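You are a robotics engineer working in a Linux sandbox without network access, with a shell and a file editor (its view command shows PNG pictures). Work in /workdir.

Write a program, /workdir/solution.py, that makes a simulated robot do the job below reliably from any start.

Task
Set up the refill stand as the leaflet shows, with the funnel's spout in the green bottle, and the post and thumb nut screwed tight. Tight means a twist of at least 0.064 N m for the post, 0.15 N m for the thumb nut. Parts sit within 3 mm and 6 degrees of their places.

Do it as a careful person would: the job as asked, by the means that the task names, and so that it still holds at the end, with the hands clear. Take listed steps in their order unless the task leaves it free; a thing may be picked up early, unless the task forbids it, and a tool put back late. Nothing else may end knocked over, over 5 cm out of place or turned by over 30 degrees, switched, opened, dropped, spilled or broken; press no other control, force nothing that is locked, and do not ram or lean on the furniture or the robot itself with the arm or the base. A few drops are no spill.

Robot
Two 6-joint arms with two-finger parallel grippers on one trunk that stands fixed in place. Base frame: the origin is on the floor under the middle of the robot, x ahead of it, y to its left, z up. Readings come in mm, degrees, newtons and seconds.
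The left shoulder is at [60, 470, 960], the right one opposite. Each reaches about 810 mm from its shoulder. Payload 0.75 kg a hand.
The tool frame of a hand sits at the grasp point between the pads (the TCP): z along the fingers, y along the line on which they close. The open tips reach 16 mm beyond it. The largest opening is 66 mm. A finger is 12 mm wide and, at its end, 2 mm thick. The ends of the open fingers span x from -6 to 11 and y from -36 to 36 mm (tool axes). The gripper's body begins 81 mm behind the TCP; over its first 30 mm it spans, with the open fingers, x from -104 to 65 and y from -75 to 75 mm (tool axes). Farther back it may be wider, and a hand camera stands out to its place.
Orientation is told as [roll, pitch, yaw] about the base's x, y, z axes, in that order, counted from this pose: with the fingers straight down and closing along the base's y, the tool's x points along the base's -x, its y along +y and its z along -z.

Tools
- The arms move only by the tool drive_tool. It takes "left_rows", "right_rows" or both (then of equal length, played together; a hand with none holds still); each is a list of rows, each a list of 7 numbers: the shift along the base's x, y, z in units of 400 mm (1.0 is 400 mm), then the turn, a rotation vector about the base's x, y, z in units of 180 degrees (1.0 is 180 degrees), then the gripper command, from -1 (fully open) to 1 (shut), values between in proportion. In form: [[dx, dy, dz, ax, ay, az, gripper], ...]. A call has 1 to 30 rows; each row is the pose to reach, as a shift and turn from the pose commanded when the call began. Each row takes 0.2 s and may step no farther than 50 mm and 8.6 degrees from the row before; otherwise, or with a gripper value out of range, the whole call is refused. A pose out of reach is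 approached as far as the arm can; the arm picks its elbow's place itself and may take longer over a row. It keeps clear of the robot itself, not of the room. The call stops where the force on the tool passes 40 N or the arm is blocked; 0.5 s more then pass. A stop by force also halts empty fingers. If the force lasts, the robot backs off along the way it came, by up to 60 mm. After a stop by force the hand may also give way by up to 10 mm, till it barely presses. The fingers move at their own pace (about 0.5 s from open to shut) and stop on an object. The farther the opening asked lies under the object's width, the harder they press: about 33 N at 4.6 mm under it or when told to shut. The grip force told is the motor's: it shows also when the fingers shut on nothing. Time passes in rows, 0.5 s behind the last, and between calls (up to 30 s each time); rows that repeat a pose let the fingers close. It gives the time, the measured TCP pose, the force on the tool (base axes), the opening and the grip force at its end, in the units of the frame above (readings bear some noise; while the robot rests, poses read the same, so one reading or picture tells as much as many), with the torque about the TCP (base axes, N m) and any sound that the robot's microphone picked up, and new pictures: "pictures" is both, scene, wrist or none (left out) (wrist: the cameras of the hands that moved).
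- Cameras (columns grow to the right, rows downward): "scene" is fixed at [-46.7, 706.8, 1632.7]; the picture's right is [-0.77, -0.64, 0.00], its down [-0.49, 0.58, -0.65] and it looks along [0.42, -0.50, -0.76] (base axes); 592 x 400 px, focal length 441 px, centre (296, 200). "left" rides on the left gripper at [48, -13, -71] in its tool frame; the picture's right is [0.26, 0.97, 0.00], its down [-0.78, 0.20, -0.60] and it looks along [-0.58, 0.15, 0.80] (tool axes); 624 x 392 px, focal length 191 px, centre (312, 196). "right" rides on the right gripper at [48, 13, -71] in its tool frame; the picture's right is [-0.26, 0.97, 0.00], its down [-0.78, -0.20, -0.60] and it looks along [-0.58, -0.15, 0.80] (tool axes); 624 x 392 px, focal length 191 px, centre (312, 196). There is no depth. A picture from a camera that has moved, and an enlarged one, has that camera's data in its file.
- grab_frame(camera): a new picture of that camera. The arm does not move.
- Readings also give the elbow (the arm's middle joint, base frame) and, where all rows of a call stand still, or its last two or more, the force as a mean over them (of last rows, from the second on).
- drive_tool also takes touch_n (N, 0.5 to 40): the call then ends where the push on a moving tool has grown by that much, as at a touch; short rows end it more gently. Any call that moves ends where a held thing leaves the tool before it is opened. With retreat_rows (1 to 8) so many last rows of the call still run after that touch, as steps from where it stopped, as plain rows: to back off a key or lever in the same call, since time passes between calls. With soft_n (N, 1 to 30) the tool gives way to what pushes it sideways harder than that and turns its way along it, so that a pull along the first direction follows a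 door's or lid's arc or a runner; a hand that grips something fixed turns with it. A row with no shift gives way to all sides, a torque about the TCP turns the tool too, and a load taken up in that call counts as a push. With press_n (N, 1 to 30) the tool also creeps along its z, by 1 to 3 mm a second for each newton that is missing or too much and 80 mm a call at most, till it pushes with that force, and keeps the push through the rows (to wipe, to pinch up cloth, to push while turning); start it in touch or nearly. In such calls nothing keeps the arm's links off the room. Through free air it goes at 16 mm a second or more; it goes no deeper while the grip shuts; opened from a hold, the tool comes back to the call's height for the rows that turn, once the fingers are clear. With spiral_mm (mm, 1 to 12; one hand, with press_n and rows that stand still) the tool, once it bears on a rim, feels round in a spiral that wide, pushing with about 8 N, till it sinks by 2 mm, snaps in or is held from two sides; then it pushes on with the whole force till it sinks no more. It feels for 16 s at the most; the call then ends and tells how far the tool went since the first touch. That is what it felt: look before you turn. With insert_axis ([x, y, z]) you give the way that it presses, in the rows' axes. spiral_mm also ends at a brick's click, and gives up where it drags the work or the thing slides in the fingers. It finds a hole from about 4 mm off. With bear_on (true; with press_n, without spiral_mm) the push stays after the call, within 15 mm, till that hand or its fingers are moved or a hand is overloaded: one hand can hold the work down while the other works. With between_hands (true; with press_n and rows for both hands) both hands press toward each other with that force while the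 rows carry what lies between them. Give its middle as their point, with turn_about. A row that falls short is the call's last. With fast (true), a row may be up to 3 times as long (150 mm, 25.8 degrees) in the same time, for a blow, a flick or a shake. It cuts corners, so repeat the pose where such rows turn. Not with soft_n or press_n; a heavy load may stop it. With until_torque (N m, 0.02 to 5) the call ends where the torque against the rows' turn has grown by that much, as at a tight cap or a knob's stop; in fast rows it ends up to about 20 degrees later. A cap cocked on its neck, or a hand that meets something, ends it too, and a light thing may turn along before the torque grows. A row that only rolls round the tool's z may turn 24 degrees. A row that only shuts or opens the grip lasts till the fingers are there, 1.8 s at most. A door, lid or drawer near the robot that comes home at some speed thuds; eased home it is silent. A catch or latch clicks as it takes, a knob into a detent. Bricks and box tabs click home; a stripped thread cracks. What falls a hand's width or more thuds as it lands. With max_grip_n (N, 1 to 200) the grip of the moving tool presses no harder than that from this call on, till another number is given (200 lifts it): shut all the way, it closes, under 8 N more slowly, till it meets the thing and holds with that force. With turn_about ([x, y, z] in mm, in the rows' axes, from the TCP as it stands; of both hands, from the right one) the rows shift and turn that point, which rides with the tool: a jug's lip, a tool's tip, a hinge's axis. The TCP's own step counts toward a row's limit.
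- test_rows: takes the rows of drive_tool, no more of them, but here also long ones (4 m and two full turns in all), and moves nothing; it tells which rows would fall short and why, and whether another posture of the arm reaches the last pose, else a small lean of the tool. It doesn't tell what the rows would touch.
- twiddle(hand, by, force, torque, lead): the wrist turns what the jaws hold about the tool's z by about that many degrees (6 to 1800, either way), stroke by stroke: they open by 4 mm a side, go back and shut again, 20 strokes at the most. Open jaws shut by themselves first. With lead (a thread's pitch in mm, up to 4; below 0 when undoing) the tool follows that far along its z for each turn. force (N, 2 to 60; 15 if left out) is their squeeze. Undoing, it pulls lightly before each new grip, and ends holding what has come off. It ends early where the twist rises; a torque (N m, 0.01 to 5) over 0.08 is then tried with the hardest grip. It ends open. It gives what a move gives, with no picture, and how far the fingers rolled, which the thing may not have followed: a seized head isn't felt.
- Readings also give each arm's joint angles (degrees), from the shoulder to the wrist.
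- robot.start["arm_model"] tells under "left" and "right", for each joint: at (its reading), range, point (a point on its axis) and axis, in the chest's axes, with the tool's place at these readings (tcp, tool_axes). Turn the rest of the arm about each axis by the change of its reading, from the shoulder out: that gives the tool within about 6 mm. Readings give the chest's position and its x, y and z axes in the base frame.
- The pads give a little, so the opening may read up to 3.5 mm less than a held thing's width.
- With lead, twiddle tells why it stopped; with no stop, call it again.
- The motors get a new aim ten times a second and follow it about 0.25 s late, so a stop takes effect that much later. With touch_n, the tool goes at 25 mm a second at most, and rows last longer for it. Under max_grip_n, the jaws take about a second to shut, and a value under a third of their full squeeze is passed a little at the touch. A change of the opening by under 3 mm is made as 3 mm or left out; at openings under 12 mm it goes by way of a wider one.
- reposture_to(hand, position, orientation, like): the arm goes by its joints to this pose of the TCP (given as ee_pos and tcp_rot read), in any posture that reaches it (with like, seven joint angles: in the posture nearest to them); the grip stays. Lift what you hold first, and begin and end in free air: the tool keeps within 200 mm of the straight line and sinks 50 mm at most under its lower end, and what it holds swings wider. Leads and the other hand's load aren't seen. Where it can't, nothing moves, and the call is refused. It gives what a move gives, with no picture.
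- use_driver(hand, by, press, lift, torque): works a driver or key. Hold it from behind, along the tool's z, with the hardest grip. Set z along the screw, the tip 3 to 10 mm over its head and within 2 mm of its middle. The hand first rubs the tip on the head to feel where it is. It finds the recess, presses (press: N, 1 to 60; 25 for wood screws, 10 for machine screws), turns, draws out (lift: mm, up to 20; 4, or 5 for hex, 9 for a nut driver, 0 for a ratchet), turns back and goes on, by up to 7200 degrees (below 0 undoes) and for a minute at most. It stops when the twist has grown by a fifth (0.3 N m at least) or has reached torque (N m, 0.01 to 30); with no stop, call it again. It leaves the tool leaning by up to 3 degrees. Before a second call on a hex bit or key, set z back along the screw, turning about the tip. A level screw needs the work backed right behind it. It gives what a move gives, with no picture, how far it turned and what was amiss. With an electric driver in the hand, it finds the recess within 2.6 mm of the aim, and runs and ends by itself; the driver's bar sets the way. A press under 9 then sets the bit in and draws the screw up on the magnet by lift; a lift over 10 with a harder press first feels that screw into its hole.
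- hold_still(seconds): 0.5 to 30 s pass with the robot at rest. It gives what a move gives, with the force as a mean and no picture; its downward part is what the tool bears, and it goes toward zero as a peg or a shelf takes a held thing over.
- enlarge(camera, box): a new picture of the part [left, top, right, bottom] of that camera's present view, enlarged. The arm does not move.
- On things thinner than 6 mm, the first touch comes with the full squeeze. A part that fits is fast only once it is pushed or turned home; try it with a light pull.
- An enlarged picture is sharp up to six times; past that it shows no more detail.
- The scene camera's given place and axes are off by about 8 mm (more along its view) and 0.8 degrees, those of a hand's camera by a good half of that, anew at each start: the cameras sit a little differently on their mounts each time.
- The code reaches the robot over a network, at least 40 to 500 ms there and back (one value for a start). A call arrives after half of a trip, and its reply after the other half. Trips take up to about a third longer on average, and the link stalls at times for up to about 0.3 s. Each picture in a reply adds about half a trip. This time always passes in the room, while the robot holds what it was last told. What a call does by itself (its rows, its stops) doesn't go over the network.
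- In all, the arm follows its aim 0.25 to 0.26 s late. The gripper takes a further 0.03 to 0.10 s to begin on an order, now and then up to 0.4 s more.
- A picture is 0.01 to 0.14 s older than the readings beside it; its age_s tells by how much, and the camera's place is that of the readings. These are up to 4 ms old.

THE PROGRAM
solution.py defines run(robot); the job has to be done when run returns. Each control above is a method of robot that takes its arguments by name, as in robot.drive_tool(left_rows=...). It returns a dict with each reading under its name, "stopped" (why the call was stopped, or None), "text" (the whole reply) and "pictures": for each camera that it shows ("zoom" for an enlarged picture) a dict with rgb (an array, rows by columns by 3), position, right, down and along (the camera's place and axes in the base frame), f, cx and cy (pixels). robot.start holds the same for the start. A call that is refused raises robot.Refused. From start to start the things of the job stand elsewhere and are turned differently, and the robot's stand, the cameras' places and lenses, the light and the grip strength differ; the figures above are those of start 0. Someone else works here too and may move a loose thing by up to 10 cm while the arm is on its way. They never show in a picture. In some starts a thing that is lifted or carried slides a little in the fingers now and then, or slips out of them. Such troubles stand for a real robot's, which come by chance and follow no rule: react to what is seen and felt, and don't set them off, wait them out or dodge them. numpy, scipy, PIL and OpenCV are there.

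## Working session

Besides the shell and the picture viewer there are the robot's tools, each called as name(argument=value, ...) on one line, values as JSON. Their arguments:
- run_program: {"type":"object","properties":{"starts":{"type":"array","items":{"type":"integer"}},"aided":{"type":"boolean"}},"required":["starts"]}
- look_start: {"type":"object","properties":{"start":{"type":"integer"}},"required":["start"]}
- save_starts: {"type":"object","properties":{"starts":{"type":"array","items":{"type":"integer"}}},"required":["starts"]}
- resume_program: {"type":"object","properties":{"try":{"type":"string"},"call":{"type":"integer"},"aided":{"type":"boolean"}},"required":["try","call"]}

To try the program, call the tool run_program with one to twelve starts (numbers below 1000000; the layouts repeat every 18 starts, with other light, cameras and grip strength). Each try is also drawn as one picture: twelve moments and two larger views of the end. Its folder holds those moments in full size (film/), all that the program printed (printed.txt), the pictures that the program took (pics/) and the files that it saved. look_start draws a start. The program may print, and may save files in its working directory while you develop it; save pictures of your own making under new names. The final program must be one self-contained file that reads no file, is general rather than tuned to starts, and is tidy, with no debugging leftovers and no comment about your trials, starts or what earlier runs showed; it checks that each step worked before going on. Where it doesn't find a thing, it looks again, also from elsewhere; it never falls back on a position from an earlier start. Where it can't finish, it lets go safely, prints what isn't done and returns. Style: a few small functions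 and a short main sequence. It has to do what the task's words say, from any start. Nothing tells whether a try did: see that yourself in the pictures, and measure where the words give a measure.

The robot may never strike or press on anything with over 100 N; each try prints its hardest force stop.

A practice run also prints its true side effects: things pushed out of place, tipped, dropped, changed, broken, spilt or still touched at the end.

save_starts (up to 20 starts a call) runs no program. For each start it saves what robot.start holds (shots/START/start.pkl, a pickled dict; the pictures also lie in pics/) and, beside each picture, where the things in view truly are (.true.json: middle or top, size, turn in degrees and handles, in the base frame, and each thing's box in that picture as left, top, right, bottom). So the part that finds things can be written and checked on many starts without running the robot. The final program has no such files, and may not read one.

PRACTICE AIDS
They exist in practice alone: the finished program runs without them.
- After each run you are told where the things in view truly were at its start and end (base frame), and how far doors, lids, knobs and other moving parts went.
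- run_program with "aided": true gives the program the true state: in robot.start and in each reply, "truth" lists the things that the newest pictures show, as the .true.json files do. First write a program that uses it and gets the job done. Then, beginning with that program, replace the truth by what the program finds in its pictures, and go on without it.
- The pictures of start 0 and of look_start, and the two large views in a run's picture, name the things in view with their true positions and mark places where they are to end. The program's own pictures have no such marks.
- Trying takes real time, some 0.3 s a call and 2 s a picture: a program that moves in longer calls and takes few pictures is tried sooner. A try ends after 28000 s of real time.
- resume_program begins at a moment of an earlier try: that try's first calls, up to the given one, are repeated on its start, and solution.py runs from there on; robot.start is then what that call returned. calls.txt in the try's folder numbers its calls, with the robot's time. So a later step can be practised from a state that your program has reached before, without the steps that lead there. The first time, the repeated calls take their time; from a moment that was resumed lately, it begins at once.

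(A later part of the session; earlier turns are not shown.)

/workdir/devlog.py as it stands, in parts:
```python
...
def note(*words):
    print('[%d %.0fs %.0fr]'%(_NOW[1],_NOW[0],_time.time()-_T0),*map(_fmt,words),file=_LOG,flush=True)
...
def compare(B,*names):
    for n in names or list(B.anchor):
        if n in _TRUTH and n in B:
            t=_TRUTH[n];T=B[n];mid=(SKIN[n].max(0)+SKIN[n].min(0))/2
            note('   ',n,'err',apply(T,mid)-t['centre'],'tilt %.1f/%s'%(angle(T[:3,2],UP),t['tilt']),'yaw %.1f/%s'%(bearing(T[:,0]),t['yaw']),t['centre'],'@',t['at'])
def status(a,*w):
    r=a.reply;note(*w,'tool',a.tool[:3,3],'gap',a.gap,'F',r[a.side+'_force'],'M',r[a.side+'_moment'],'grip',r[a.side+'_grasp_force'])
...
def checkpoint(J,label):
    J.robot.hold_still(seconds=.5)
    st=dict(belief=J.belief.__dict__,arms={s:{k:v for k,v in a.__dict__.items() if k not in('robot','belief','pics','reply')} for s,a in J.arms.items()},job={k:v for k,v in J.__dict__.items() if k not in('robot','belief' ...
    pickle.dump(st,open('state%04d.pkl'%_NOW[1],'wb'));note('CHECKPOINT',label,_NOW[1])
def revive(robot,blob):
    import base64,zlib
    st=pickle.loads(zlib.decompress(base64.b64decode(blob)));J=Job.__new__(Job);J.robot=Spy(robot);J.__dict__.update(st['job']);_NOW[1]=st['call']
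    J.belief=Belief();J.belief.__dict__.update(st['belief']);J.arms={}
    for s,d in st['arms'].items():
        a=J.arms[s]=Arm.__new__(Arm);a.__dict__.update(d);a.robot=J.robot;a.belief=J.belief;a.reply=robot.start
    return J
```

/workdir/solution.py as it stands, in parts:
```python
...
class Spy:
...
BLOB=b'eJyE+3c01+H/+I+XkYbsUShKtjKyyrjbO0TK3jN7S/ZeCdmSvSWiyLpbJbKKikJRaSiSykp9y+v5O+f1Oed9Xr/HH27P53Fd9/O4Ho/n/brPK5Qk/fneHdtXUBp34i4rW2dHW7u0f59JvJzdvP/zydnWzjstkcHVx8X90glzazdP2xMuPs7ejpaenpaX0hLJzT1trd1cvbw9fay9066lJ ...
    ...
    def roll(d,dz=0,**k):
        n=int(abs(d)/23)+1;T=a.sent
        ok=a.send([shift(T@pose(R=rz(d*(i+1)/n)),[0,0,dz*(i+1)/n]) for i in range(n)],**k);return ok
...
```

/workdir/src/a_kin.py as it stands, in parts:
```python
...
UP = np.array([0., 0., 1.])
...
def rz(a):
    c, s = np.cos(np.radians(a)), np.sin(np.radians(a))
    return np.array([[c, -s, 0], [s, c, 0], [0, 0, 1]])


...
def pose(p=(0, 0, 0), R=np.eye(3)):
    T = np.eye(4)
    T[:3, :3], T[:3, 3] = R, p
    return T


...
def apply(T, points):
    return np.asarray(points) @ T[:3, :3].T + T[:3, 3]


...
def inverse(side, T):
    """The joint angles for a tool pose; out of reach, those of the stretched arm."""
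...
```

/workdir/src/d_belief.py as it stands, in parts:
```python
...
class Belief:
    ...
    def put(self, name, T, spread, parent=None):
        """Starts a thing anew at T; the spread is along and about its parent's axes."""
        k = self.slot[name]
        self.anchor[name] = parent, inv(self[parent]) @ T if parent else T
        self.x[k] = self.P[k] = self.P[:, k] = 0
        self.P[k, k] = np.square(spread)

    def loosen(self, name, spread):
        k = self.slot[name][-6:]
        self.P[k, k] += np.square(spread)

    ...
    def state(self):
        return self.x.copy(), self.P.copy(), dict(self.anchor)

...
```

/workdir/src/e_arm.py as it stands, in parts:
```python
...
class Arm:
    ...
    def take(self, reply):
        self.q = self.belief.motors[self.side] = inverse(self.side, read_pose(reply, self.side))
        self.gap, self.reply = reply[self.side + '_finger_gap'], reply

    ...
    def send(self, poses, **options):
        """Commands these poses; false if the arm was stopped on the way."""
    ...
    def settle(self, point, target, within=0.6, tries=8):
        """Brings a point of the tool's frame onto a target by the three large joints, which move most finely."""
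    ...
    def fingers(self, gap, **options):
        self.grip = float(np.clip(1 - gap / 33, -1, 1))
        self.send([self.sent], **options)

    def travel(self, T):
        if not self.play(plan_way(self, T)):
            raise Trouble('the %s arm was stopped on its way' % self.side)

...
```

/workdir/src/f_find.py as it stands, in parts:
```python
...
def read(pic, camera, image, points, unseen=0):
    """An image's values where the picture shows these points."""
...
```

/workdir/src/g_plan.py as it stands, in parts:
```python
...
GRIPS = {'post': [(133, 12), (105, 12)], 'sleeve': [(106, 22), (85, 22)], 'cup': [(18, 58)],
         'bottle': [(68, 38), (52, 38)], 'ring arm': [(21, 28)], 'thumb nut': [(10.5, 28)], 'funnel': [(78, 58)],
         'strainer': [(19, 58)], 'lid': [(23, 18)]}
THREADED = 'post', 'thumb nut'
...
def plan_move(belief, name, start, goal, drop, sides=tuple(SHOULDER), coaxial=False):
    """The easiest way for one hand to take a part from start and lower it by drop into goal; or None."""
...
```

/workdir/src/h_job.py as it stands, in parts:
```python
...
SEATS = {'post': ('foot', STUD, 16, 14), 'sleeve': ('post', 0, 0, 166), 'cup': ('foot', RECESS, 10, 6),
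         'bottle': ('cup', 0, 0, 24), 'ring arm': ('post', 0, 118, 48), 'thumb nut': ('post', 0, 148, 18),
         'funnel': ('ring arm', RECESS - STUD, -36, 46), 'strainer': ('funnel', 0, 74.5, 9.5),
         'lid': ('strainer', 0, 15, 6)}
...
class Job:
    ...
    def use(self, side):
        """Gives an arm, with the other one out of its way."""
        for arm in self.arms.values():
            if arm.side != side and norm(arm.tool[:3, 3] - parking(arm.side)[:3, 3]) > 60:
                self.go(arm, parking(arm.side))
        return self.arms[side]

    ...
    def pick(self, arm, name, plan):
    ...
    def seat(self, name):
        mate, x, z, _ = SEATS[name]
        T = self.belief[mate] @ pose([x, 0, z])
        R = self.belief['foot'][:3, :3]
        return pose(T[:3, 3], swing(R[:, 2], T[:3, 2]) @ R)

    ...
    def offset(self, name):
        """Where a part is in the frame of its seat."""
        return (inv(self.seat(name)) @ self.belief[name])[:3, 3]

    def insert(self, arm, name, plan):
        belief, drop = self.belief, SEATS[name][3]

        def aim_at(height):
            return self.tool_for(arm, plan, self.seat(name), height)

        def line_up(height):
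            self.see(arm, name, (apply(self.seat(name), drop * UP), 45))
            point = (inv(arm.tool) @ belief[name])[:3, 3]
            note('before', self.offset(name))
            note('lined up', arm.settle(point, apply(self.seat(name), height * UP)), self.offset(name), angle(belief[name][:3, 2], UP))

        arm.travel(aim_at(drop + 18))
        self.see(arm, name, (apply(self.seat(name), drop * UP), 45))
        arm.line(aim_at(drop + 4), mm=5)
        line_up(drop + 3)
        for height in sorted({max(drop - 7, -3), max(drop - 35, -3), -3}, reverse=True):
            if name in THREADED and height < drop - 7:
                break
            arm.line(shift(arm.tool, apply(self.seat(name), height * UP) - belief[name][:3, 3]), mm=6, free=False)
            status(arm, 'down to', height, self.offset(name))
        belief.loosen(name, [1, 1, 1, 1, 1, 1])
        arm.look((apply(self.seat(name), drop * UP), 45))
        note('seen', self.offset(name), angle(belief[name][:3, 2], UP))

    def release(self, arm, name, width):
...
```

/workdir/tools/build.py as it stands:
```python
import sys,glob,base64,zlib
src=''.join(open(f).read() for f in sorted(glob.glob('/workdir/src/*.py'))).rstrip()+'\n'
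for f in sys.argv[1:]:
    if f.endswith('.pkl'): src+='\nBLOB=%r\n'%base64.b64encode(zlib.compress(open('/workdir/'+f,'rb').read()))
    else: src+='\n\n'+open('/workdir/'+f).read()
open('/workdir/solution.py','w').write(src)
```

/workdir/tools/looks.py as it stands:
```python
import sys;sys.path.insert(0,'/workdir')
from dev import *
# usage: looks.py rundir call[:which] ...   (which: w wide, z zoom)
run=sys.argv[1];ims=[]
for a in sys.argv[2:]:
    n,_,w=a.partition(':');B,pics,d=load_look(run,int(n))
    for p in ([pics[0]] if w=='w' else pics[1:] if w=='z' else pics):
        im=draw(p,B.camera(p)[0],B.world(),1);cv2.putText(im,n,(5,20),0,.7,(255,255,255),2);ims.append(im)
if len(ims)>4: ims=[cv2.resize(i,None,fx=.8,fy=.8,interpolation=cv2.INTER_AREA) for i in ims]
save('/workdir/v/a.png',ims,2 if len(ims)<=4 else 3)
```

resume_program(try="016_start3", call=122, aided=true)

```text
start 3: the program ran to its end; ended at 244 s after 84 calls; force stops 0; side effects: none; picture: runs/017_start3/film.png
truly, at the start (base frame, mm): stand foot middle [296.0, -90.0, 765.0], turned 168.0 degrees; spacer sleeve middle [363.0, -364.0, 815.0], turned -84.0 degrees; ring arm middle [285.0, -246.0, 771.0], turned 82.0 degrees; bottle cup middle [247.0, 281.0, 767.0], turned -167.0 degrees; refill bottle middle [326.0, 208.0, 802.0], turned -74.0 degrees; funnel middle [362.0, 78.0, 798.0], turned -116.0 degrees; strainer middle [267.0, 83.0, 766.0], turned 137.0 degrees; funnel lid middle [241.0, 194.0, 770.0], turned 82.0 degrees; post middle [352.0, -265.0, 839.0], turned -84.0 degrees; thumb nut middle [272.0, -406.0, 763.0], turned 124.0 degrees; funnel board middle [280.0, 171.0, 781.0], turned -84.0 degrees; refill stand leaflet middle [583.0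, 141.0, 883.0], turned -85.0 degrees; post board middle [292.0, -317.0, 775.0], turned -84.0 degrees; crumpled wet wipe middle [544.0, -226.0, 762.0], its own corners [[478.0, -187.0, 778.0], [510.0, -263.0, 753.0], [580.0, -280.0, 770.0], [569.0, -183.0, 753.0]], 54% lying open; fresh wet wipe middle [589.0, -341.0, 760.0], its own corners [[514.0, -323.0, 760.0], [514.0, -360.0, 760.0], [664.0, -360.0, 760.0], [664.0, -322.0, 760.0]], 65% lying open; pack of wet wipes middle [590.0, -342.0, 759.0]
truly, at the end (base frame, mm): stand foot middle [296.0, -90.0, 765.0], turned 168.0 degrees; spacer sleeve middle [363.0, -364.0, 815.0], turned -84.0 degrees; ring arm middle [285.0, -246.0, 771.0], turned 82.0 degrees; bottle cup middle [247.0, 281.0, 767.0], turned -167.0 degrees; refill bottle middle [326.0, 208.0, 802.0], turned -74.0 degrees; funnel middle [362.0, 78.0, 798.0], turned -116.0 degrees; strainer middle [267.0, 83.0, 766.0], turned 137.0 degrees; funnel lid middle [241.0, 194.0, 770.0], turned 82.0 degrees; post middle [345.0, -100.0, 849.0], turned -148.0 degrees; thumb nut middle [272.0, -406.0, 763.0], turned 124.0 degrees; post board middle [292.0, -317.0, 775.0], turned -84.0 degrees; crumpled wet wipe middle [544.0, -226.0, 762.0], its own corners [[478.0, -187.0, 778.0], [510.0, -263.0, 753.0], [580.0, -280.0, 770.0], [569.0, -183.0, 753.0]], 54% lying open; funnel board middle [280.0, 171.0, 781.0], turned -84.0 degrees; refill stand leaflet middle [583.0, 141.0, 883.0], turned -85.0 degrees; plastic basket middle [623.0, -294.0, 788.0], turned -90.0 degrees; folded wet wipe middle [658.0, -220.0, 755.0], its own corners [[625.0, -182.0, 753.0], [624.0, -182.0, 753.0], [625.0, -183.0, 754.0], [626.0, -183.0, 754.0]], 27% lying open
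```

```bash
cd /workdir && d=$(ls -d runs/* | tail -1); cat $d/log.txt; cat $d/printed.txt
```

```text
[76 170s 65r] start tool [344.14 -99.64 907.15] q6 59.1 F [-0.8, -1.2, -2.5] Mz [0.06, 0.08, 0.1, 0.09] post -145.00 foot [296.0, -90.0] 168.00
[82 176s 71r] more tool [344.36 -99.94 907.16] q6 67.5 F [-1.0, -1.2, -3.3] Mz [0.09, 0.06, 0.1, 0.08] post -148.00 foot [296.0, -90.0] 168.00
[88 181s 77r] more tool [ 344.77 -100.65  907.58] q6 75.9 F [0.6, -1.2, -4.7] Mz [0.05, 0.04, 0.02, 0.04] post -148.00 foot [296.0, -90.0] 168.00
[94 187s 83r] more tool [ 344.49 -100.57  907.62] q6 83.7 F [-1.1, -3.0, -5.0] Mz [0.11, 0.12, 0.09, 0.14] post -148.00 foot [296.0, -90.0] 168.00
[100 193s 88r] more tool [ 344.79 -100.77  907.62] q6 91.6 F [-1.1, -1.4, 1.7] Mz [0.13, 0.12, 0.08, 0.1] post -148.00 foot [296.0, -90.0] 168.00
[106 198s 94r] more tool [ 344.41 -101.28  907.36] q6 100.3 F [-1.5, -2.7, -3.3] Mz [0.08, 0.04, 0.05, 0.07] post -148.00 foot [296.0, -90.0] 168.00
[112 204s 101r] more tool [ 344.01 -101.19  907.48] q6 107.9 F [-1.5, -3.4, -3.4] Mz [0.14, 0.1, 0.08, 0.12] post -148.00 foot [296.0, -90.0] 168.00
[118 210s 107r] more tool [ 343.72 -100.89  907.49] q6 116.2 F [-1.9, -3.4, -3.0] Mz [0.1, 0.09, 0.07, 0.1] post -148.00 foot [296.0, -90.0] 168.00
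[124 215s 114r] more tool [ 343.52 -100.6   907.52] q6 124.2 F [-3.0, -2.9, 1.7] Mz [0.09, 0.07, 0.06, 0.06] post -148.00 foot [296.0, -90.0] 168.00
[130 221s 121r] more tool [ 343.22 -100.1   907.43] q6 131.8 F [-2.3, -3.6, -2.3] Mz [0.1, 0.15, 0.13, 0.11] post -148.00 foot [296.0, -90.0] 168.00
[136 226s 127r] more tool [343.23 -99.71 907.46] q6 140.2 F [-2.5, -3.5, 2.0] Mz [0.08, 0.1, 0.09, 0.09] post -148.00 foot [296.0, -90.0] 168.00
[142 232s 134r] more tool [342.83 -99.51 907.47] q6 147.8 F [-0.7, -2.2, 0.8] Mz [0.09, 0.1, 0.14, 0.1] post -148.00 foot [296.0, -90.0] 168.00
[148 238s 141r] more tool [343.   -99.8  907.47] q6 155.3 F [-3.2, -3.2, 2.3] Mz [0.18, 0.15, 0.13, 0.12] post -148.00 foot [296.0, -90.0] 168.00
[154 244s 145r] open tool [344.2  -99.01 909.07] q6 156.3 F [-0.6, -1.8, -0.6] Mz [-0.01, 0.03, 0.03, 0.0] post -148.00 foot [296.0, -90.0] 168.00
```

```bash
cd /workdir
python3 - <<'E'
s=open('/workdir/src/e_arm.py').read()
s=s.replace('''    def travel(self''','''    def roll(self, to, sink=0., **options):
        """Turns the last joint alone to this angle; false if it was stopped."""
        by = to - inverse(self.side, self.sent)[5]
        shares = np.linspace(0, 1, int(abs(by) / 23) + 2)[1:]
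        return self.send([self.sent @ pose(sink * s * UP, rz(by * s)) for s in shares], **options)

    def travel(self''')
open('/workdir/src/e_arm.py','w').write(s)
s=open('/workdir/src/h_job.py').read()
s=s.replace('''            if name in THREADED and height < drop - 7:
                break
''','''            if name in THREADED and height < 4:
                height = 4
''')
s+='''
    def screw(self, arm, name):
        belief, (height, width) = self.belief, GRIPS[name][0]
        T, arm.held, sunk = belief[name], None, self.offset(name)[2]
        belief.put(name, T, [1, 1, 3, 1, 1, 1], 'foot')
        for stroke in range(12):
            arm.fingers(width + 12)
            arm.roll(-150)
            note(arm.settle(np.array([0, 0, 8]), apply(self.seat(name), (height + max(0, min(sunk, 4) - stroke)) * UP), 1, 3))
            arm.fingers(0, max_grip_n=200)
            arm.take(self.robot.hold_still(seconds=0.5))
            free = arm.roll(150, 1, until_torque=0.06 if name == 'post' else 0.1)
            self.robot.grab_frame(camera=arm.side); status(arm, 'stroke', free, arm.q[5]); compare(belief, name, 'ring arm')
            if not free:
                break
        for _ in range(2):
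            arm.fingers(width + 12)
            arm.roll(-30)
            note(arm.settle(np.array([0, 0, 8]), apply(self.seat(name), height * UP), 1, 3))
            arm.fingers(0, max_grip_n=200)
            arm.take(self.robot.hold_still(seconds=0.5))
            for k in range(4):
                arm.roll(arm.q[5] + 15)
                self.robot.grab_frame(camera=arm.side); status(arm, 'tighten', arm.q[5]); compare(belief, name, 'ring arm')
        belief.put(name, self.seat(name), [.5, .5, .5, .3, .3, 1], 'foot')
        belief.loosen('foot', [1, 1, .1, .1, .1, 1])
'''
open('/workdir/src/h_job.py','w').write(s)
E
cat > exp.py <<'E'
def step(J,name):
    B=J.belief
    plan=plan_move(B,name,B[name],J.seat(name),SEATS[name][3],coaxial=name in THREADED);note(name,plan)
    a=J.use(plan.side)
    J.pick(a,name,plan);compare(B,name)
    J.insert(a,name,plan);compare(B,name,'foot')
    if name in THREADED: checkpoint(J,name+' on');J.screw(a,name)
    J.release(a,name,plan.grip[1]);compare(B,name,'foot');checkpoint(J,name)
def run(robot):
    J=revive(robot,BLOB);B=J.belief;a=J.arms['right']
    J.screw(a,'post');J.release(a,'post',12);checkpoint(J,'post')
    for name in list(SEATS)[1:]: step(J,name)
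E
python3 tools/build.py devlog.py runs/015_start3/state0070.pkl exp.py
```

```text
(no output)
```

resume_program(try="015_start3", call=70, aided=true)

```text
start 3: the program crashed; ended at 571 s after 374 calls; force stops 0; side effects: none; picture: runs/018_start3/film.png
truly, at the start (base frame, mm): stand foot middle [296.0, -90.0, 765.0], turned 168.0 degrees; spacer sleeve middle [363.0, -364.0, 815.0], turned -84.0 degrees; ring arm middle [285.0, -246.0, 771.0], turned 82.0 degrees; bottle cup middle [247.0, 281.0, 767.0], turned -167.0 degrees; refill bottle middle [326.0, 208.0, 802.0], turned -74.0 degrees; funnel middle [362.0, 78.0, 798.0], turned -116.0 degrees; strainer middle [267.0, 83.0, 766.0], turned 137.0 degrees; funnel lid middle [241.0, 194.0, 770.0], turned 82.0 degrees; post middle [352.0, -265.0, 839.0], turned -84.0 degrees; thumb nut middle [272.0, -406.0, 763.0], turned 124.0 degrees; funnel board middle [280.0, 171.0, 781.0], turned -84.0 degrees; refill stand leaflet middle [583.0, 141.0, 883.0], turned -85.0 degrees; post board middle [292.0, -317.0, 775.0], turned -84.0 degrees; crumpled wet wipe middle [544.0, -226.0, 762.0], its own corners [[478.0, -187.0, 778.0], [510.0, -263.0, 753.0], [580.0, -280.0, 770.0], [569.0, -183.0, 753.0]], 54% lying open; fresh wet wipe middle [589.0, -341.0, 760.0], its own corners [[514.0, -323.0, 760.0], [514.0, -360.0, 760.0], [664.0, -360.0, 760.0], [664.0, -322.0, 760.0]], 65% lying open; pack of wet wipes middle [590.0, -342.0, 759.0]
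truly, at the end (base frame, mm): stand foot middle [300.0, -100.0, 765.0], turned 164.0 degrees; spacer sleeve middle [348.0, -114.0, 825.0], turned 135.0 degrees; ring arm middle [352.0, -157.0, 899.0], turned -85.0 degrees; bottle cup middle [274.0, -92.0, 772.0], turned -28.0 degrees; refill bottle middle [274.0, -93.0, 810.0], turned -122.0 degrees; funnel middle [362.0, 78.0, 798.0], turned -116.0 degrees; strainer middle [267.0, 83.0, 766.0], turned 137.0 degrees; funnel lid middle [241.0, 194.0, 770.0], turned 82.0 degrees; post middle [348.0, -114.0, 849.0], turned -152.0 degrees; thumb nut middle [349.0, -114.0, 921.0], turned 172.0 degrees; post board middle [292.0, -317.0, 775.0], turned -84.0 degrees; crumpled wet wipe middle [544.0, -226.0, 762.0], its own corners [[478.0, -187.0, 778.0], [510.0, -263.0, 753.0], [580.0, -280.0, 770.0], [569.0, -183.0, 753.0]], 54% lying open; funnel board middle [280.0, 171.0, 781.0], turned -84.0 degrees; refill stand leaflet middle [583.0, 141.0, 883.0], turned -85.0 degrees; plastic basket middle [623.0, -294.0, 788.0], turned -90.0 degrees; folded wet wipe middle [658.0, -220.0, 755.0], its own corners [[625.0, -182.0, 753.0], [624.0, -182.0, 753.0], [625.0, -183.0, 754.0], [626.0, -183.0, 754.0]], 27% lying open
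truly, parts that move: elbow rub flip lid turns from 0 (shut) to 150 (open) degrees: -0 at the start, -0 to -0 on the way, -0 at the end; night lotion flip lid turns from 0 (shut) to 150 (open) degrees: -0 at the start, -0 to -0 on the way, -0 at the end
Traceback (most recent call last):
  File "solution.py", line 1252, in run
    for name in list(SEATS)[1:]: step(J,name)
                                 ~~~~^^^^^^^^
  File "solution.py", line 1248, in step
    J.release(a,name,plan.grip[1]);compare(B,name,'foot');checkpoint(J,name)
    ~~~~~~~~~^^^^^^^^^^^^^^^^^^^^^
  File "solution.py", line 1143, in release
    self.see(arm, name)
    ~~~~~~~~^^^^^^^^^^^
  File "solution.py", line 1070, in see
    raise Trouble('the %s is not where it was' % name)
<run_path>.Trouble: the thumb nut is not where it was
```

```bash
cd /workdir && d=$(ls -d runs/* | tail -1); grep -v "look " $d/log.txt | grep -v 'ring arm err.*\[285.0' | cut -c1-170; cat $d/printed.txt
```

```text
[74 106s 5r] 0.72
[78 113s 12r] stroke True 150.06 tool [343.12 -99.49 908.96] gap 11.10 F [-3.9, -4.5, 0.4] M [0.04, -0.15, 0.01] grip 33.30
[78 113s 12r]     post err [-3.03 -0.49  4.52] tilt 0.7/0 yaw -143.2/-86.0 [345.0, -100.0, 852.0] @ 78
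[82 120s 16r] 0.75
[86 126s 23r] stroke True 150.37 tool [343.1  -99.37 908.62] gap 10.90 F [0.2, -0.1, -0.1] M [0.07, -0.06, 0.05] grip 32.90
[86 126s 23r]     post err [-3.03 -0.49  5.52] tilt 0.7/0 yaw -143.2/-29.0 [345.0, -100.0, 851.0] @ 86
[90 133s 28r] 0.57
[94 140s 36r] stroke True 150.25 tool [343.15 -99.84 907.1 ] gap 11.10 F [-0.9, -1.7, 0.2] M [0.09, -0.18, 0.06] grip 33.20
[94 140s 36r]     post err [-3.03 -0.49  6.52] tilt 0.7/0 yaw -143.2/27.0 [345.0, -100.0, 850.0] @ 94
[99 147s 41r] 0.98
[102 154s 47r] STOPPED drive_tool stopped in row 10 (right hand): the torque grew by the amount asked; the commanded pose is now the measured one
[103 154s 48r] stroke False 32.72 tool [344.19 -99.39 907.55] gap 10.90 F [1.5, 1.7, 1.3] M [-0.15, 0.01, -0.05] grip 33.10
[103 154s 48r]     post err [-3.03 -0.49  7.52] tilt 0.7/0 yaw -143.2/-141.0 [345.0, -100.0, 849.0] @ 103
[107 158s 51r] 0.92
[111 162s 54r] tighten -12.85 tool [ 342.28 -100.17  904.26] gap 11.20 F [0.3, 0.4, 0.0] M [0.11, 0.23, 0.12] grip 32.50
[111 162s 54r]     post err [-3.03 -0.49  7.52] tilt 0.7/0 yaw -143.2/-141.0 [345.0, -100.0, 849.0] @ 111
[113 163s 55r] tighten 1.63 tool [ 342.16 -101.56  904.57] gap 11.10 F [0.6, -1.2, -1.0] M [0.08, 0.13, 0.13] grip 32.90
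[113 163s 55r]     post err [-3.03  0.51  7.52] tilt 0.7/0 yaw -143.2/-148.0 [345.0, -101.0, 849.0] @ 113
[115 164s 57r] tighten 15.74 tool [ 341.31 -101.56  905.79] gap 11.10 F [-1.1, -1.0, -3.2] M [0.02, 0.09, 0.13] grip 33.00
[115 164s 57r]     post err [-3.03  0.51  6.52] tilt 0.7/0 yaw -143.2/-148.0 [345.0, -101.0, 850.0] @ 115
[117 165s 58r] tighten 29.58 tool [ 341.49 -101.45  906.07] gap 10.90 F [-2.3, -4.0, -1.9] M [0.12, -0.03, 0.09] grip 32.90
[117 165s 58r]     post err [-3.03  0.51  7.52] tilt 0.7/0 yaw -143.2/-148.0 [345.0, -101.0, 849.0] @ 117
[120 168s 60r] 0.65
[124 171s 63r] tighten -13.75 tool [ 342.8  -101.98  906.27] gap 11.10 F [2.2, -0.2, -3.6] M [0.07, 0.1, 0.09] grip 33.00
[124 171s 63r]     post err [-4.03  2.51  7.52] tilt 0.7/0 yaw -143.2/-149.0 [346.0, -103.0, 849.0] @ 124
[126 172s 65r] tighten 0.58 tool [ 342.97 -102.87  906.27] gap 11.10 F [1.5, -0.8, -0.1] M [0.12, 0.18, 0.13] grip 32.90
[126 172s 65r]     post err [-4.03  3.51  7.52] tilt 0.7/0 yaw -143.2/-149.0 [346.0, -104.0, 849.0] @ 126
[128 174s 66r] tighten 14.60 tool [ 342.71 -103.76  906.57] gap 11.10 F [1.4, -1.2, -1.7] M [0.12, 0.01, 0.15] grip 33.70
[128 174s 66r]     post err [-4.03  4.51  7.52] tilt 0.7/0 yaw -143.2/-149.0 [346.0, -105.0, 849.0] @ 128
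[130 175s 68r] tighten 28.11 tool [ 342.58 -104.05  907.08] gap 10.90 F [-0.2, -1.6, -0.2] M [0.05, 0.03, 0.11] grip 33.00
[130 175s 68r]     post err [-4.03  4.51  7.52] tilt 0.7/0 yaw -143.2/-149.0 [346.0, -105.0, 849.0] @ 130
[135 179s 72r] released post [-0.41 -0.09  0.07] 0.10
[136 181s 73r] CHECKPOINT post 136
[136 181s 73r] sleeve Plan(cost=np.float64(5.555557996019413), side='right', grip=(106, 22, 0), pick=np.int64(75), place=np.int64(135))
[144 191s 79r] settled 0.72 [ 0.65 -0.31 -0.13 -0.2   0.09 -0.45]
[148 194s 82r] settled 0.40 [ 0.21  0.17 -0.75  0.09 -0.33  0.03]
[150 197s 85r] gripped sleeve 20.70 [  0.61  -1.1  112.64]
[154 200s 89r] in hand [  0.07  -0.85 112.77] [ 0.01  0.01 -1.  ] 20.70
[154 200s 89r]     sleeve err [-2.88 -0.71 -0.41] tilt 1.1/1 yaw 2.5/-84.0 [363.0, -365.0, 845.0] @ 154
[162 211s 103r] before [ -2.16   0.27 167.91]
[165 215s 106r] lined up 0.39 [  0.3    0.08 168.4 ] 0.33
[166 216s 108r] down to 159 [  0.85   1.72 160.3 ] tool [ 341.42 -107.62 1039.3 ] gap 20.70 F [2.8, 4.1, 0.8] M [-0.04, 0.07, 0.04] grip 18.10
[167 218s 110r] down to 131 [  0.3    2.8  133.08] tool [ 341.61 -109.04 1012.08] gap 20.70 F [1.8, 2.1, 1.3] M [-0.02, 0.03, -0.03] grip 17.40
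[168 224s 118r] down to -3 [-0.68  0.09  3.01] tool [ 342.74 -107.14  882.  ] gap 20.70 F [0.5, -0.8, 0.9] M [-0.09, 0.02, -0.02] grip 17.70
[171 225s 121r] seen [0.08 0.43 2.81] 0.14
[171 225s 121r]     sleeve err [-2.61  0.02  0.09] tilt 0.1/0 yaw -132.5/138.0 [345.0, -105.0, 828.0] @ 171
[171 225s 121r]     foot err [-3.08  0.68 -0.51] tilt 0.2/0 yaw 166.1/166.0 [297.0, -93.0, 765.0] @ 171
[176 230s 125r] released sleeve [ 0.29  0.39 -0.38] 0.10
[176 230s 125r]     sleeve err [-2.76  0.07 -0.21] tilt 0.1/0 yaw -132.5/138.0 [345.0, -105.0, 825.0] @ 176
[176 230s 125r]     foot err [-3.16  0.63 -0.61] tilt 0.1/0 yaw 166.1/166.0 [297.0, -93.0, 765.0] @ 176
[177 232s 126r] CHECKPOINT sleeve 177
[177 232s 128r] cup Plan(cost=np.float64(21.106685909356045), side='left', grip=(18, 58, -10), pick=np.int64(30), place=np.int64(0))
[186 247s 139r] settled 0.89 [ 0.85  0.26  0.13  0.13 -0.06  0.14]
[191 251s 143r] settled 0.73 [ 0.64 -0.2   0.72 -0.03  0.14 -0.26]
[193 253s 145r] gripped cup 56.20 [-0.65 -1.21 25.28]
[197 256s 149r] in hand [-0.98  0.15 25.66] [ 0.16 -0.   -0.99] 56.20
[197 256s 149r]     cup err [-3.23  1.32 -0.08] tilt 9.8/10 yaw -7.5/-168.0 [250.0, 282.0, 799.0] @ 197
[206 274s 170r] before [ 0.36 -1.94  5.68]
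[210 279s 174r] lined up 0.17 [-0.11 -0.12  9.04] 0.61
[211 280s 175r] down to -1 [ 0.33 -0.61  1.46] tool [263.33 -82.07 785.73] gap 56.20 F [3.5, -7.0, 0.1] M [0.02, 0.0, 0.0] grip 17.40
[212 281s 176r] down to -3 [-0.31  0.46  1.54] tool [263.69 -83.07 785.8 ] gap 56.20 F [0.9, -2.2, 0.1] M [0.13, 0.04, 0.05] grip 17.40
[215 282s 179r] seen [-0.69  0.59  1.68] 0.48
[215 282s 179r]     cup err [-2.96  2.96  0.68] tilt 0.5/1 yaw 135.8/-25.0 [270.0, -87.0, 772.0] @ 215
[215 282s 179r]     foot err [-3.32  3.12 -0.91] tilt 0.3/0 yaw 166.6/166.0 [297.0, -93.0, 765.0] @ 215
[220 287s 184r] released cup [-0.41  0.62  1.66] 0.27
[220 287s 184r]     cup err [-3.01  3.43  0.4 ] tilt 0.3/0 yaw 136.0/-25.0 [270.0, -87.0, 772.0] @ 220
[220 287s 184r]     foot err [-3.06  3.72 -1.12] tilt 0.3/0 yaw 166.8/166.0 [297.0, -93.0, 765.0] @ 220
[221 289s 184r] CHECKPOINT cup 221
[221 289s 186r] bottle Plan(cost=np.float64(7.352015440917928), side='left', grip=(68, 38, 20), pick=np.int64(15), place=np.int64(165))
[228 304s 195r] settled 0.82 [-0.81  0.11 -0.24 -0.11  0.26  0.47]
[233 308s 198r] settled 1.11 [ 0.38 -0.87  1.41 -0.05  0.05 -0.13]
[235 311s 200r] gripped bottle 37.00 [24.94  0.11 70.88]
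[239 313s 204r] in hand [24.98 -0.03 70.57] [-0.34  0.   -0.94] 37.00
[239 313s 204r]     bottle err [-6.07  3.91 -0.45] tilt 0.4/0 yaw 2.1/-74.0 [326.0, 206.0, 832.0] @ 239
[247 325s 217r] before [ 0.09 -0.48 28.16]
[255 334s 225r] lined up 1.85 [-1.7   0.39 28.64] 0.70
[256 335s 226r] down to 17 [-0.86  1.5  21.84] tool [265.78 -84.46 856.75] gap 37.00 F [0.0, -0.8, 1.4] M [0.09, 0.03, 0.04] grip 17.70
[257 337s 229r] down to -3 [-1.26  0.96  3.4 ] tool [266.07 -83.75 838.29] gap 37.00 F [0.3, 0.8, 3.3] M [0.24, 0.04, 0.04] grip 18.40
[260 338s 233r] seen [-0.49  0.74  3.23] 0.42
[260 338s 233r]     bottle err [-3.11  2.42 -0.68] tilt 0.4/0 yaw -43.8/-120.0 [270.0, -87.0, 810.0] @ 260
[260 338s 233r]     foot err [-3.14  2.91 -1.18] tilt 0.5/0 yaw 166.5/166.0 [297.0, -93.0, 765.0] @ 260
[265 343s 238r] released bottle [-0.72  0.73  2.82] 0.22
[265 343s 238r]     bottle err [-2.56  3.67 -1.03] tilt 0.2/0 yaw -43.6/-120.0 [270.0, -88.0, 810.0] @ 265
[265 343s 238r]     foot err [-2.76  3.6  -1.14] tilt 0.5/0 yaw 166.7/166.0 [297.0, -93.0, 765.0] @ 265
[266 345s 239r] CHECKPOINT bottle 266
[266 345s 239r] ring arm Plan(cost=np.float64(5.538993605331439), side='right', grip=(21, 28, 0), pick=np.int64(15), place=np.int64(15))
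[275 362s 250r] settled 0.70 [-0.47  0.19  1.2   0.51  0.26 -0.45]
[281 367s 254r] settled 1.18 [-1.1  -0.36 -0.6  -0.08  0.37  0.45]
[283 370s 256r] gripped ring arm 26.60 [ 4.28  2.98 29.99]
[287 373s 260r] in hand [ 4.02  0.06 28.66] [-0.   -0.01 -1.  ] 26.60
[295 383s 272r] before [-0.37 -0.24 52.3 ]
[296 385s 274r] lined up 0.51 [-0.4  -0.31 50.91] 0.33
[297 386s 275r] down to 41 [ 0.68 -0.16 38.99] tool [339.46 -97.04 951.43] gap 26.60 F [0.7, 0.7, 1.6] M [-0.08, 0.06, -0.01] grip 19.10
[298 388s 277r] down to 13 [-0.47 -0.41 11.35] tool [340.77 -96.95 923.8 ] gap 26.60 F [-0.3, 0.0, 1.0] M [-0.05, 0.04, 0.0] grip 19.60
[299 389s 280r] down to -3 [-0.88 -0.85  1.22] tool [341.26 -96.68 913.67] gap 26.60 F [-2.3, -3.1, 14.6] M [-0.25, 0.12, -0.03] grip 19.90
[302 390s 284r] seen [-0.94 -0.3   1.45] 0.41
[302 390s 284r]     ring arm err [-1.    5.53  1.69] tilt 0.4/0 yaw 167.0/166.0 [304.0, -93.0, 899.0] @ 302
[302 390s 284r]     foot err [-1.11  6.48 -0.79] tilt 0.3/0 yaw 167.6/166.0 [297.0, -93.0, 765.0] @ 302
[307 395s 290r] released ring arm [-1.03  0.    2.49] 1.90
[307 395s 290r]     ring arm err [-1.84  5.65  2.03] tilt 1.9/2 yaw 166.4/165.0 [304.0, -94.0, 898.0] @ 307
[307 395s 290r]     foot err [-1.42  5.67 -0.8 ] tilt 0.3/0 yaw 167.3/166.0 [297.0, -93.0, 765.0] @ 307
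[308 398s 291r] CHECKPOINT ring arm 308
[308 398s 292r] thumb nut Plan(cost=np.float64(12.731874366719888), side='right', grip=(10.5, 28, 0), pick=np.int64(60), place=np.int64(345))
[319 414s 303r] settled 0.65 [ 0.37 -0.51  0.4   0.62  0.5   0.55]
[325 420s 307r] settled 0.97 [-0.88  0.42 -0.04  0.71  0.21 -0.61]
[327 422s 309r] gripped thumb nut 27.00 [ 0.92  1.88 19.18]
[331 425s 312r] in hand [-0.25 -0.1  19.39] [ 0.02 -0.01 -1.  ] 27.00
[331 425s 312r]     thumb nut err [ 4.08  3.25 -1.07] tilt 2.2/1 yaw -2.5/125.0 [272.0, -402.0, 794.0] @ 331
[339 435s 323r] before [-0.3  -0.26 23.6 ]
[340 437s 324r] lined up 0.30 [-0.25  0.04 20.63] 0.38
[341 438s 325r] down to 11 [ 0.27 -0.61 13.69] tool [342.75 -98.78 947.05] gap 27.00 F [0.4, 0.7, 0.8] M [-0.03, 0.01, 0.0] grip 17.60
[342 440s 327r] down to 4 [ 0.11 -0.65  7.89] tool [342.97 -98.75 941.25] gap 27.00 F [-1.4, -1.1, 11.2] M [-0.1, 0.1, -0.01] grip 17.60
[345 441s 330r] seen [ 0.13 -0.17  8.16] 0.55
[345 441s 330r]     thumb nut err [-2.95  5.74  1.18] tilt 0.6/0 yaw 91.7/-140.0 [346.0, -105.0, 928.0] @ 345
[345 441s 330r]     foot err [-1.65  4.88 -0.82] tilt 0.4/0 yaw 167.1/166.0 [297.0, -93.0, 765.0] @ 345
[346 443s 333r] CHECKPOINT thumb nut on 346
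[350 447s 336r] 0.88
[354 454s 346r] stroke True 147.37 tool [ 343.82 -104.58  935.5 ] gap 26.40 F [0.7, 0.0, 0.7] M [-0.06, -0.27, 0.02] grip 32.60
[354 454s 346r]     thumb nut err [-2.95  9.74  1.18] tilt 0.6/0 yaw 91.7/-80.0 [346.0, -109.0, 928.0] @ 354
[354 454s 346r]     ring arm err [-2.75  7.89  1.68] tilt 2.0/2 yaw 166.1/163.0 [304.0, -97.0, 898.0] @ 354
[358 460s 351r] 0.43
[362 466s 360r] stroke True 147.19 tool [344.57 -99.58 934.89] gap 26.20 F [0.2, -2.2, 4.6] M [-0.01, -0.1, 0.03] grip 33.10
[362 466s 360r]     thumb nut err [-3.95  7.74  2.18] tilt 0.6/1 yaw 91.7/-18.0 [347.0, -107.0, 927.0] @ 362
[362 466s 360r]     ring arm err [-3.75  4.89  0.68] tilt 2.0/2 yaw 166.1/162.0 [305.0, -94.0, 899.0] @ 362
[366 473s 367r] 0.61
[370 479s 378r] stroke True 147.33 tool [ 343.91 -100.7   933.92] gap 25.90 F [2.7, 1.2, 1.3] M [-0.03, -0.21, 0.03] grip 33.20
[370 479s 378r]     thumb nut err [-2.95 10.74  4.18] tilt 0.6/0 yaw 91.7/89.0 [346.0, -110.0, 925.0] @ 370
[370 479s 378r]     ring arm err [-10.75  47.89   1.68] tilt 2.0/2 yaw 166.1/-142.0 [312.0, -137.0, 898.0] @ 370
[374 486s 387r] 0.91
[378 492s 399r] stroke True 147.17 tool [ 345.21 -101.86  932.72] gap 26.40 F [1.1, -1.8, 2.8] M [-0.11, -0.29, 0.02] grip 32.80
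[378 492s 399r]     thumb nut err [-3.95  8.74  5.18] tilt 0.6/0 yaw 91.7/159.0 [347.0, -108.0, 924.0] @ 378
[378 492s 399r]     ring arm err [-11.75  45.89   1.68] tilt 2.0/2 yaw 166.1/-142.0 [313.0, -135.0, 898.0] @ 378
[383 500s 405r] 0.61
[387 506s 416r] stroke True 146.88 tool [ 345.78 -104.75  932.3 ] gap 26.20 F [1.5, -2.0, 0.1] M [-0.11, -0.31, 0.01] grip 33.10
[387 506s 416r]     thumb nut err [-4.95 11.74  6.18] tilt 0.6/0 yaw 91.7/-139.0 [348.0, -111.0, 923.0] @ 387
[387 506s 416r]     ring arm err [-20.75  56.89   1.68] tilt 2.0/2 yaw 166.1/-126.0 [322.0, -146.0, 898.0] @ 387
[392 514s 424r] 1.27
[396 519s 436r] stroke True 147.14 tool [346.93 -99.86 933.63] gap 26.20 F [-0.5, -2.8, 5.7] M [-0.1, -0.22, 0.04] grip 33.00
[396 519s 436r]     thumb nut err [-5.95  7.74  6.18] tilt 0.6/1 yaw 91.7/-77.0 [349.0, -107.0, 923.0] @ 396
[396 519s 436r]     ring arm err [-27.75  56.89  -0.32] tilt 2.0/1 yaw 166.1/-117.0 [329.0, -146.0, 900.0] @ 396
[401 527s 447r] 1.05
[405 533s 460r] stroke True 147.08 tool [ 346.71 -103.35  931.01] gap 26.60 F [3.3, 1.2, 0.2] M [0.01, -0.17, 0.04] grip 32.20
[405 533s 460r]     thumb nut err [-5.95  9.74  7.18] tilt 0.6/0 yaw 91.7/38.0 [349.0, -109.0, 922.0] @ 405
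[405 533s 460r]     ring arm err [-89.75  10.89   0.68] tilt 2.0/1 yaw 166.1/12.0 [391.0, -100.0, 899.0] @ 405
[407 538s 464r] 0.66
[410 544s 475r] STOPPED drive_tool stopped in row 12 (right hand): the torque grew by the amount asked; the commanded pose is now the measured one
[411 544s 475r] stroke False 75.53 tool [ 347.69 -105.59  931.54] gap 26.20 F [0.0, 0.8, -0.3] M [-0.04, -0.12, -0.21] grip 32.80
[411 544s 475r]     thumb nut err [-5.95 11.74  8.18] tilt 0.6/0 yaw 91.7/-157.0 [349.0, -111.0, 921.0] @ 411
[411 544s 476r]     ring arm err [-53.75  64.89   0.68] tilt 2.0/0 yaw 166.1/-84.0 [355.0, -154.0, 899.0] @ 411
[416 550s 480r] 1.81
[420 553s 486r] tighten -24.11 tool [348.41 -98.88 934.29] gap 27.10 F [2.6, -0.2, -0.5] M [0.05, -0.09, 0.26] grip 32.70
[420 553s 486r]     thumb nut err [-5.95 12.74  8.18] tilt 0.6/0 yaw 91.7/-169.0 [349.0, -112.0, 921.0] @ 420
[420 553s 486r]     ring arm err [-52.75  65.89   0.68] tilt 2.0/0 yaw 166.1/-84.0 [354.0, -155.0, 899.0] @ 420
[422 554s 488r] tighten -14.35 tool [349.9  -99.14 934.08] gap 27.10 F [5.6, 1.4, 1.3] M [-0.01, -0.19, 0.36] grip 32.80
[422 554s 488r]     thumb nut err [-5.95 12.74  8.18] tilt 0.6/0 yaw 91.7/-179.0 [349.0, -112.0, 921.0] @ 422
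[422 554s 488r]     ring arm err [-52.75  65.89   0.68] tilt 2.0/0 yaw 166.1/-84.0 [354.0, -155.0, 899.0] @ 422
[424 555s 491r] tighten -4.56 tool [351.2  -99.41 933.86] gap 27.10 F [6.2, 2.1, 1.1] M [-0.13, -0.27, 0.36] grip 32.80
[424 555s 491r]     thumb nut err [-5.95 12.74  8.18] tilt 0.6/0 yaw 91.7/174.0 [349.0, -112.0, 921.0] @ 424
[424 555s 491r]     ring arm err [-52.75  65.89   0.68] tilt 2.0/0 yaw 166.1/-84.0 [354.0, -155.0, 899.0] @ 424
[426 556s 493r] tighten 5.87 tool [354.38 -98.94 933.83] gap 26.20 F [8.6, 4.6, 0.9] M [-0.1, -0.24, 0.25] grip 32.80
[426 556s 493r]     thumb nut err [-5.95 12.74  8.18] tilt 0.6/0 yaw 91.7/174.0 [349.0, -112.0, 921.0] @ 426
[426 556s 493r]     ring arm err [-52.75  65.89   0.68] tilt 2.0/0 yaw 166.1/-84.0 [354.0, -155.0, 899.0] @ 426
[429 560s 497r] 0.66
[433 563s 507r] tighten -22.26 tool [ 348.45 -101.45  930.51] gap 27.40 F [4.2, 1.5, 5.8] M [-0.08, -0.37, 0.24] grip 32.60
[433 563s 507r]     thumb nut err [-4.95 13.74  8.18] tilt 0.6/0 yaw 91.7/172.0 [348.0, -113.0, 921.0] @ 433
[433 563s 507r]     ring arm err [-51.75  67.89   0.68] tilt 2.0/0 yaw 166.1/-85.0 [353.0, -157.0, 899.0] @ 433
[435 564s 510r] tighten -12.66 tool [ 350.13 -100.32  930.47] gap 26.80 F [6.7, 5.2, 3.8] M [-0.15, -0.37, 0.43] grip 33.30
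[435 564s 510r]     thumb nut err [-4.95 14.74  8.18] tilt 0.6/0 yaw 91.7/172.0 [348.0, -114.0, 921.0] @ 435
[435 564s 510r]     ring arm err [-50.75  67.89   0.68] tilt 2.0/0 yaw 166.1/-85.0 [352.0, -157.0, 899.0] @ 435
[437 565s 513r] tighten -1.39 tool [ 352.51 -100.56  930.64] gap 26.20 F [9.5, 7.5, 5.2] M [-0.18, -0.33, 0.08] grip 32.50
[437 565s 513r]     thumb nut err [-4.95 15.74  8.18] tilt 0.6/1 yaw 91.7/172.0 [348.0, -115.0, 921.0] @ 437
[437 565s 513r]     ring arm err [-50.75  68.89   0.68] tilt 2.0/1 yaw 166.1/-85.0 [352.0, -158.0, 899.0] @ 437
[439 566s 516r] tighten 8.52 tool [ 355.02 -101.41  931.01] gap 25.10 F [11.9, 6.8, 5.1] M [-0.12, -0.24, 0.31] grip 33.10
[439 566s 516r]     thumb nut err [-3.95 17.74  7.18] tilt 0.6/1 yaw 91.7/172.0 [347.0, -117.0, 922.0] @ 439
[439 566s 516r]     ring arm err [-49.75  69.89   0.68] tilt 2.0/1 yaw 166.1/-85.0 [351.0, -159.0, 899.0] @ 439
Traceback (most recent call last):
  File "solution.py", line 1252, in run
    for name in list(SEATS)[1:]: step(J,name)
                                 ~~~~^^^^^^^^
  File "solution.py", line 1248, in step
    J.release(a,name,plan.grip[1]);compare(B,name,'foot');checkpoint(J,name)
    ~~~~~~~~~^^^^^^^^^^^^^^^^^^^^^
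  File "solution.py", line 1143, in release
    self.see(arm, name)
    ~~~~~~~~^^^^^^^^^^^
  File "solution.py", line 1070, in see
    raise Trouble('the %s is not where it was' % name)
<run_path>.Trouble: the thumb nut is not where it was
```

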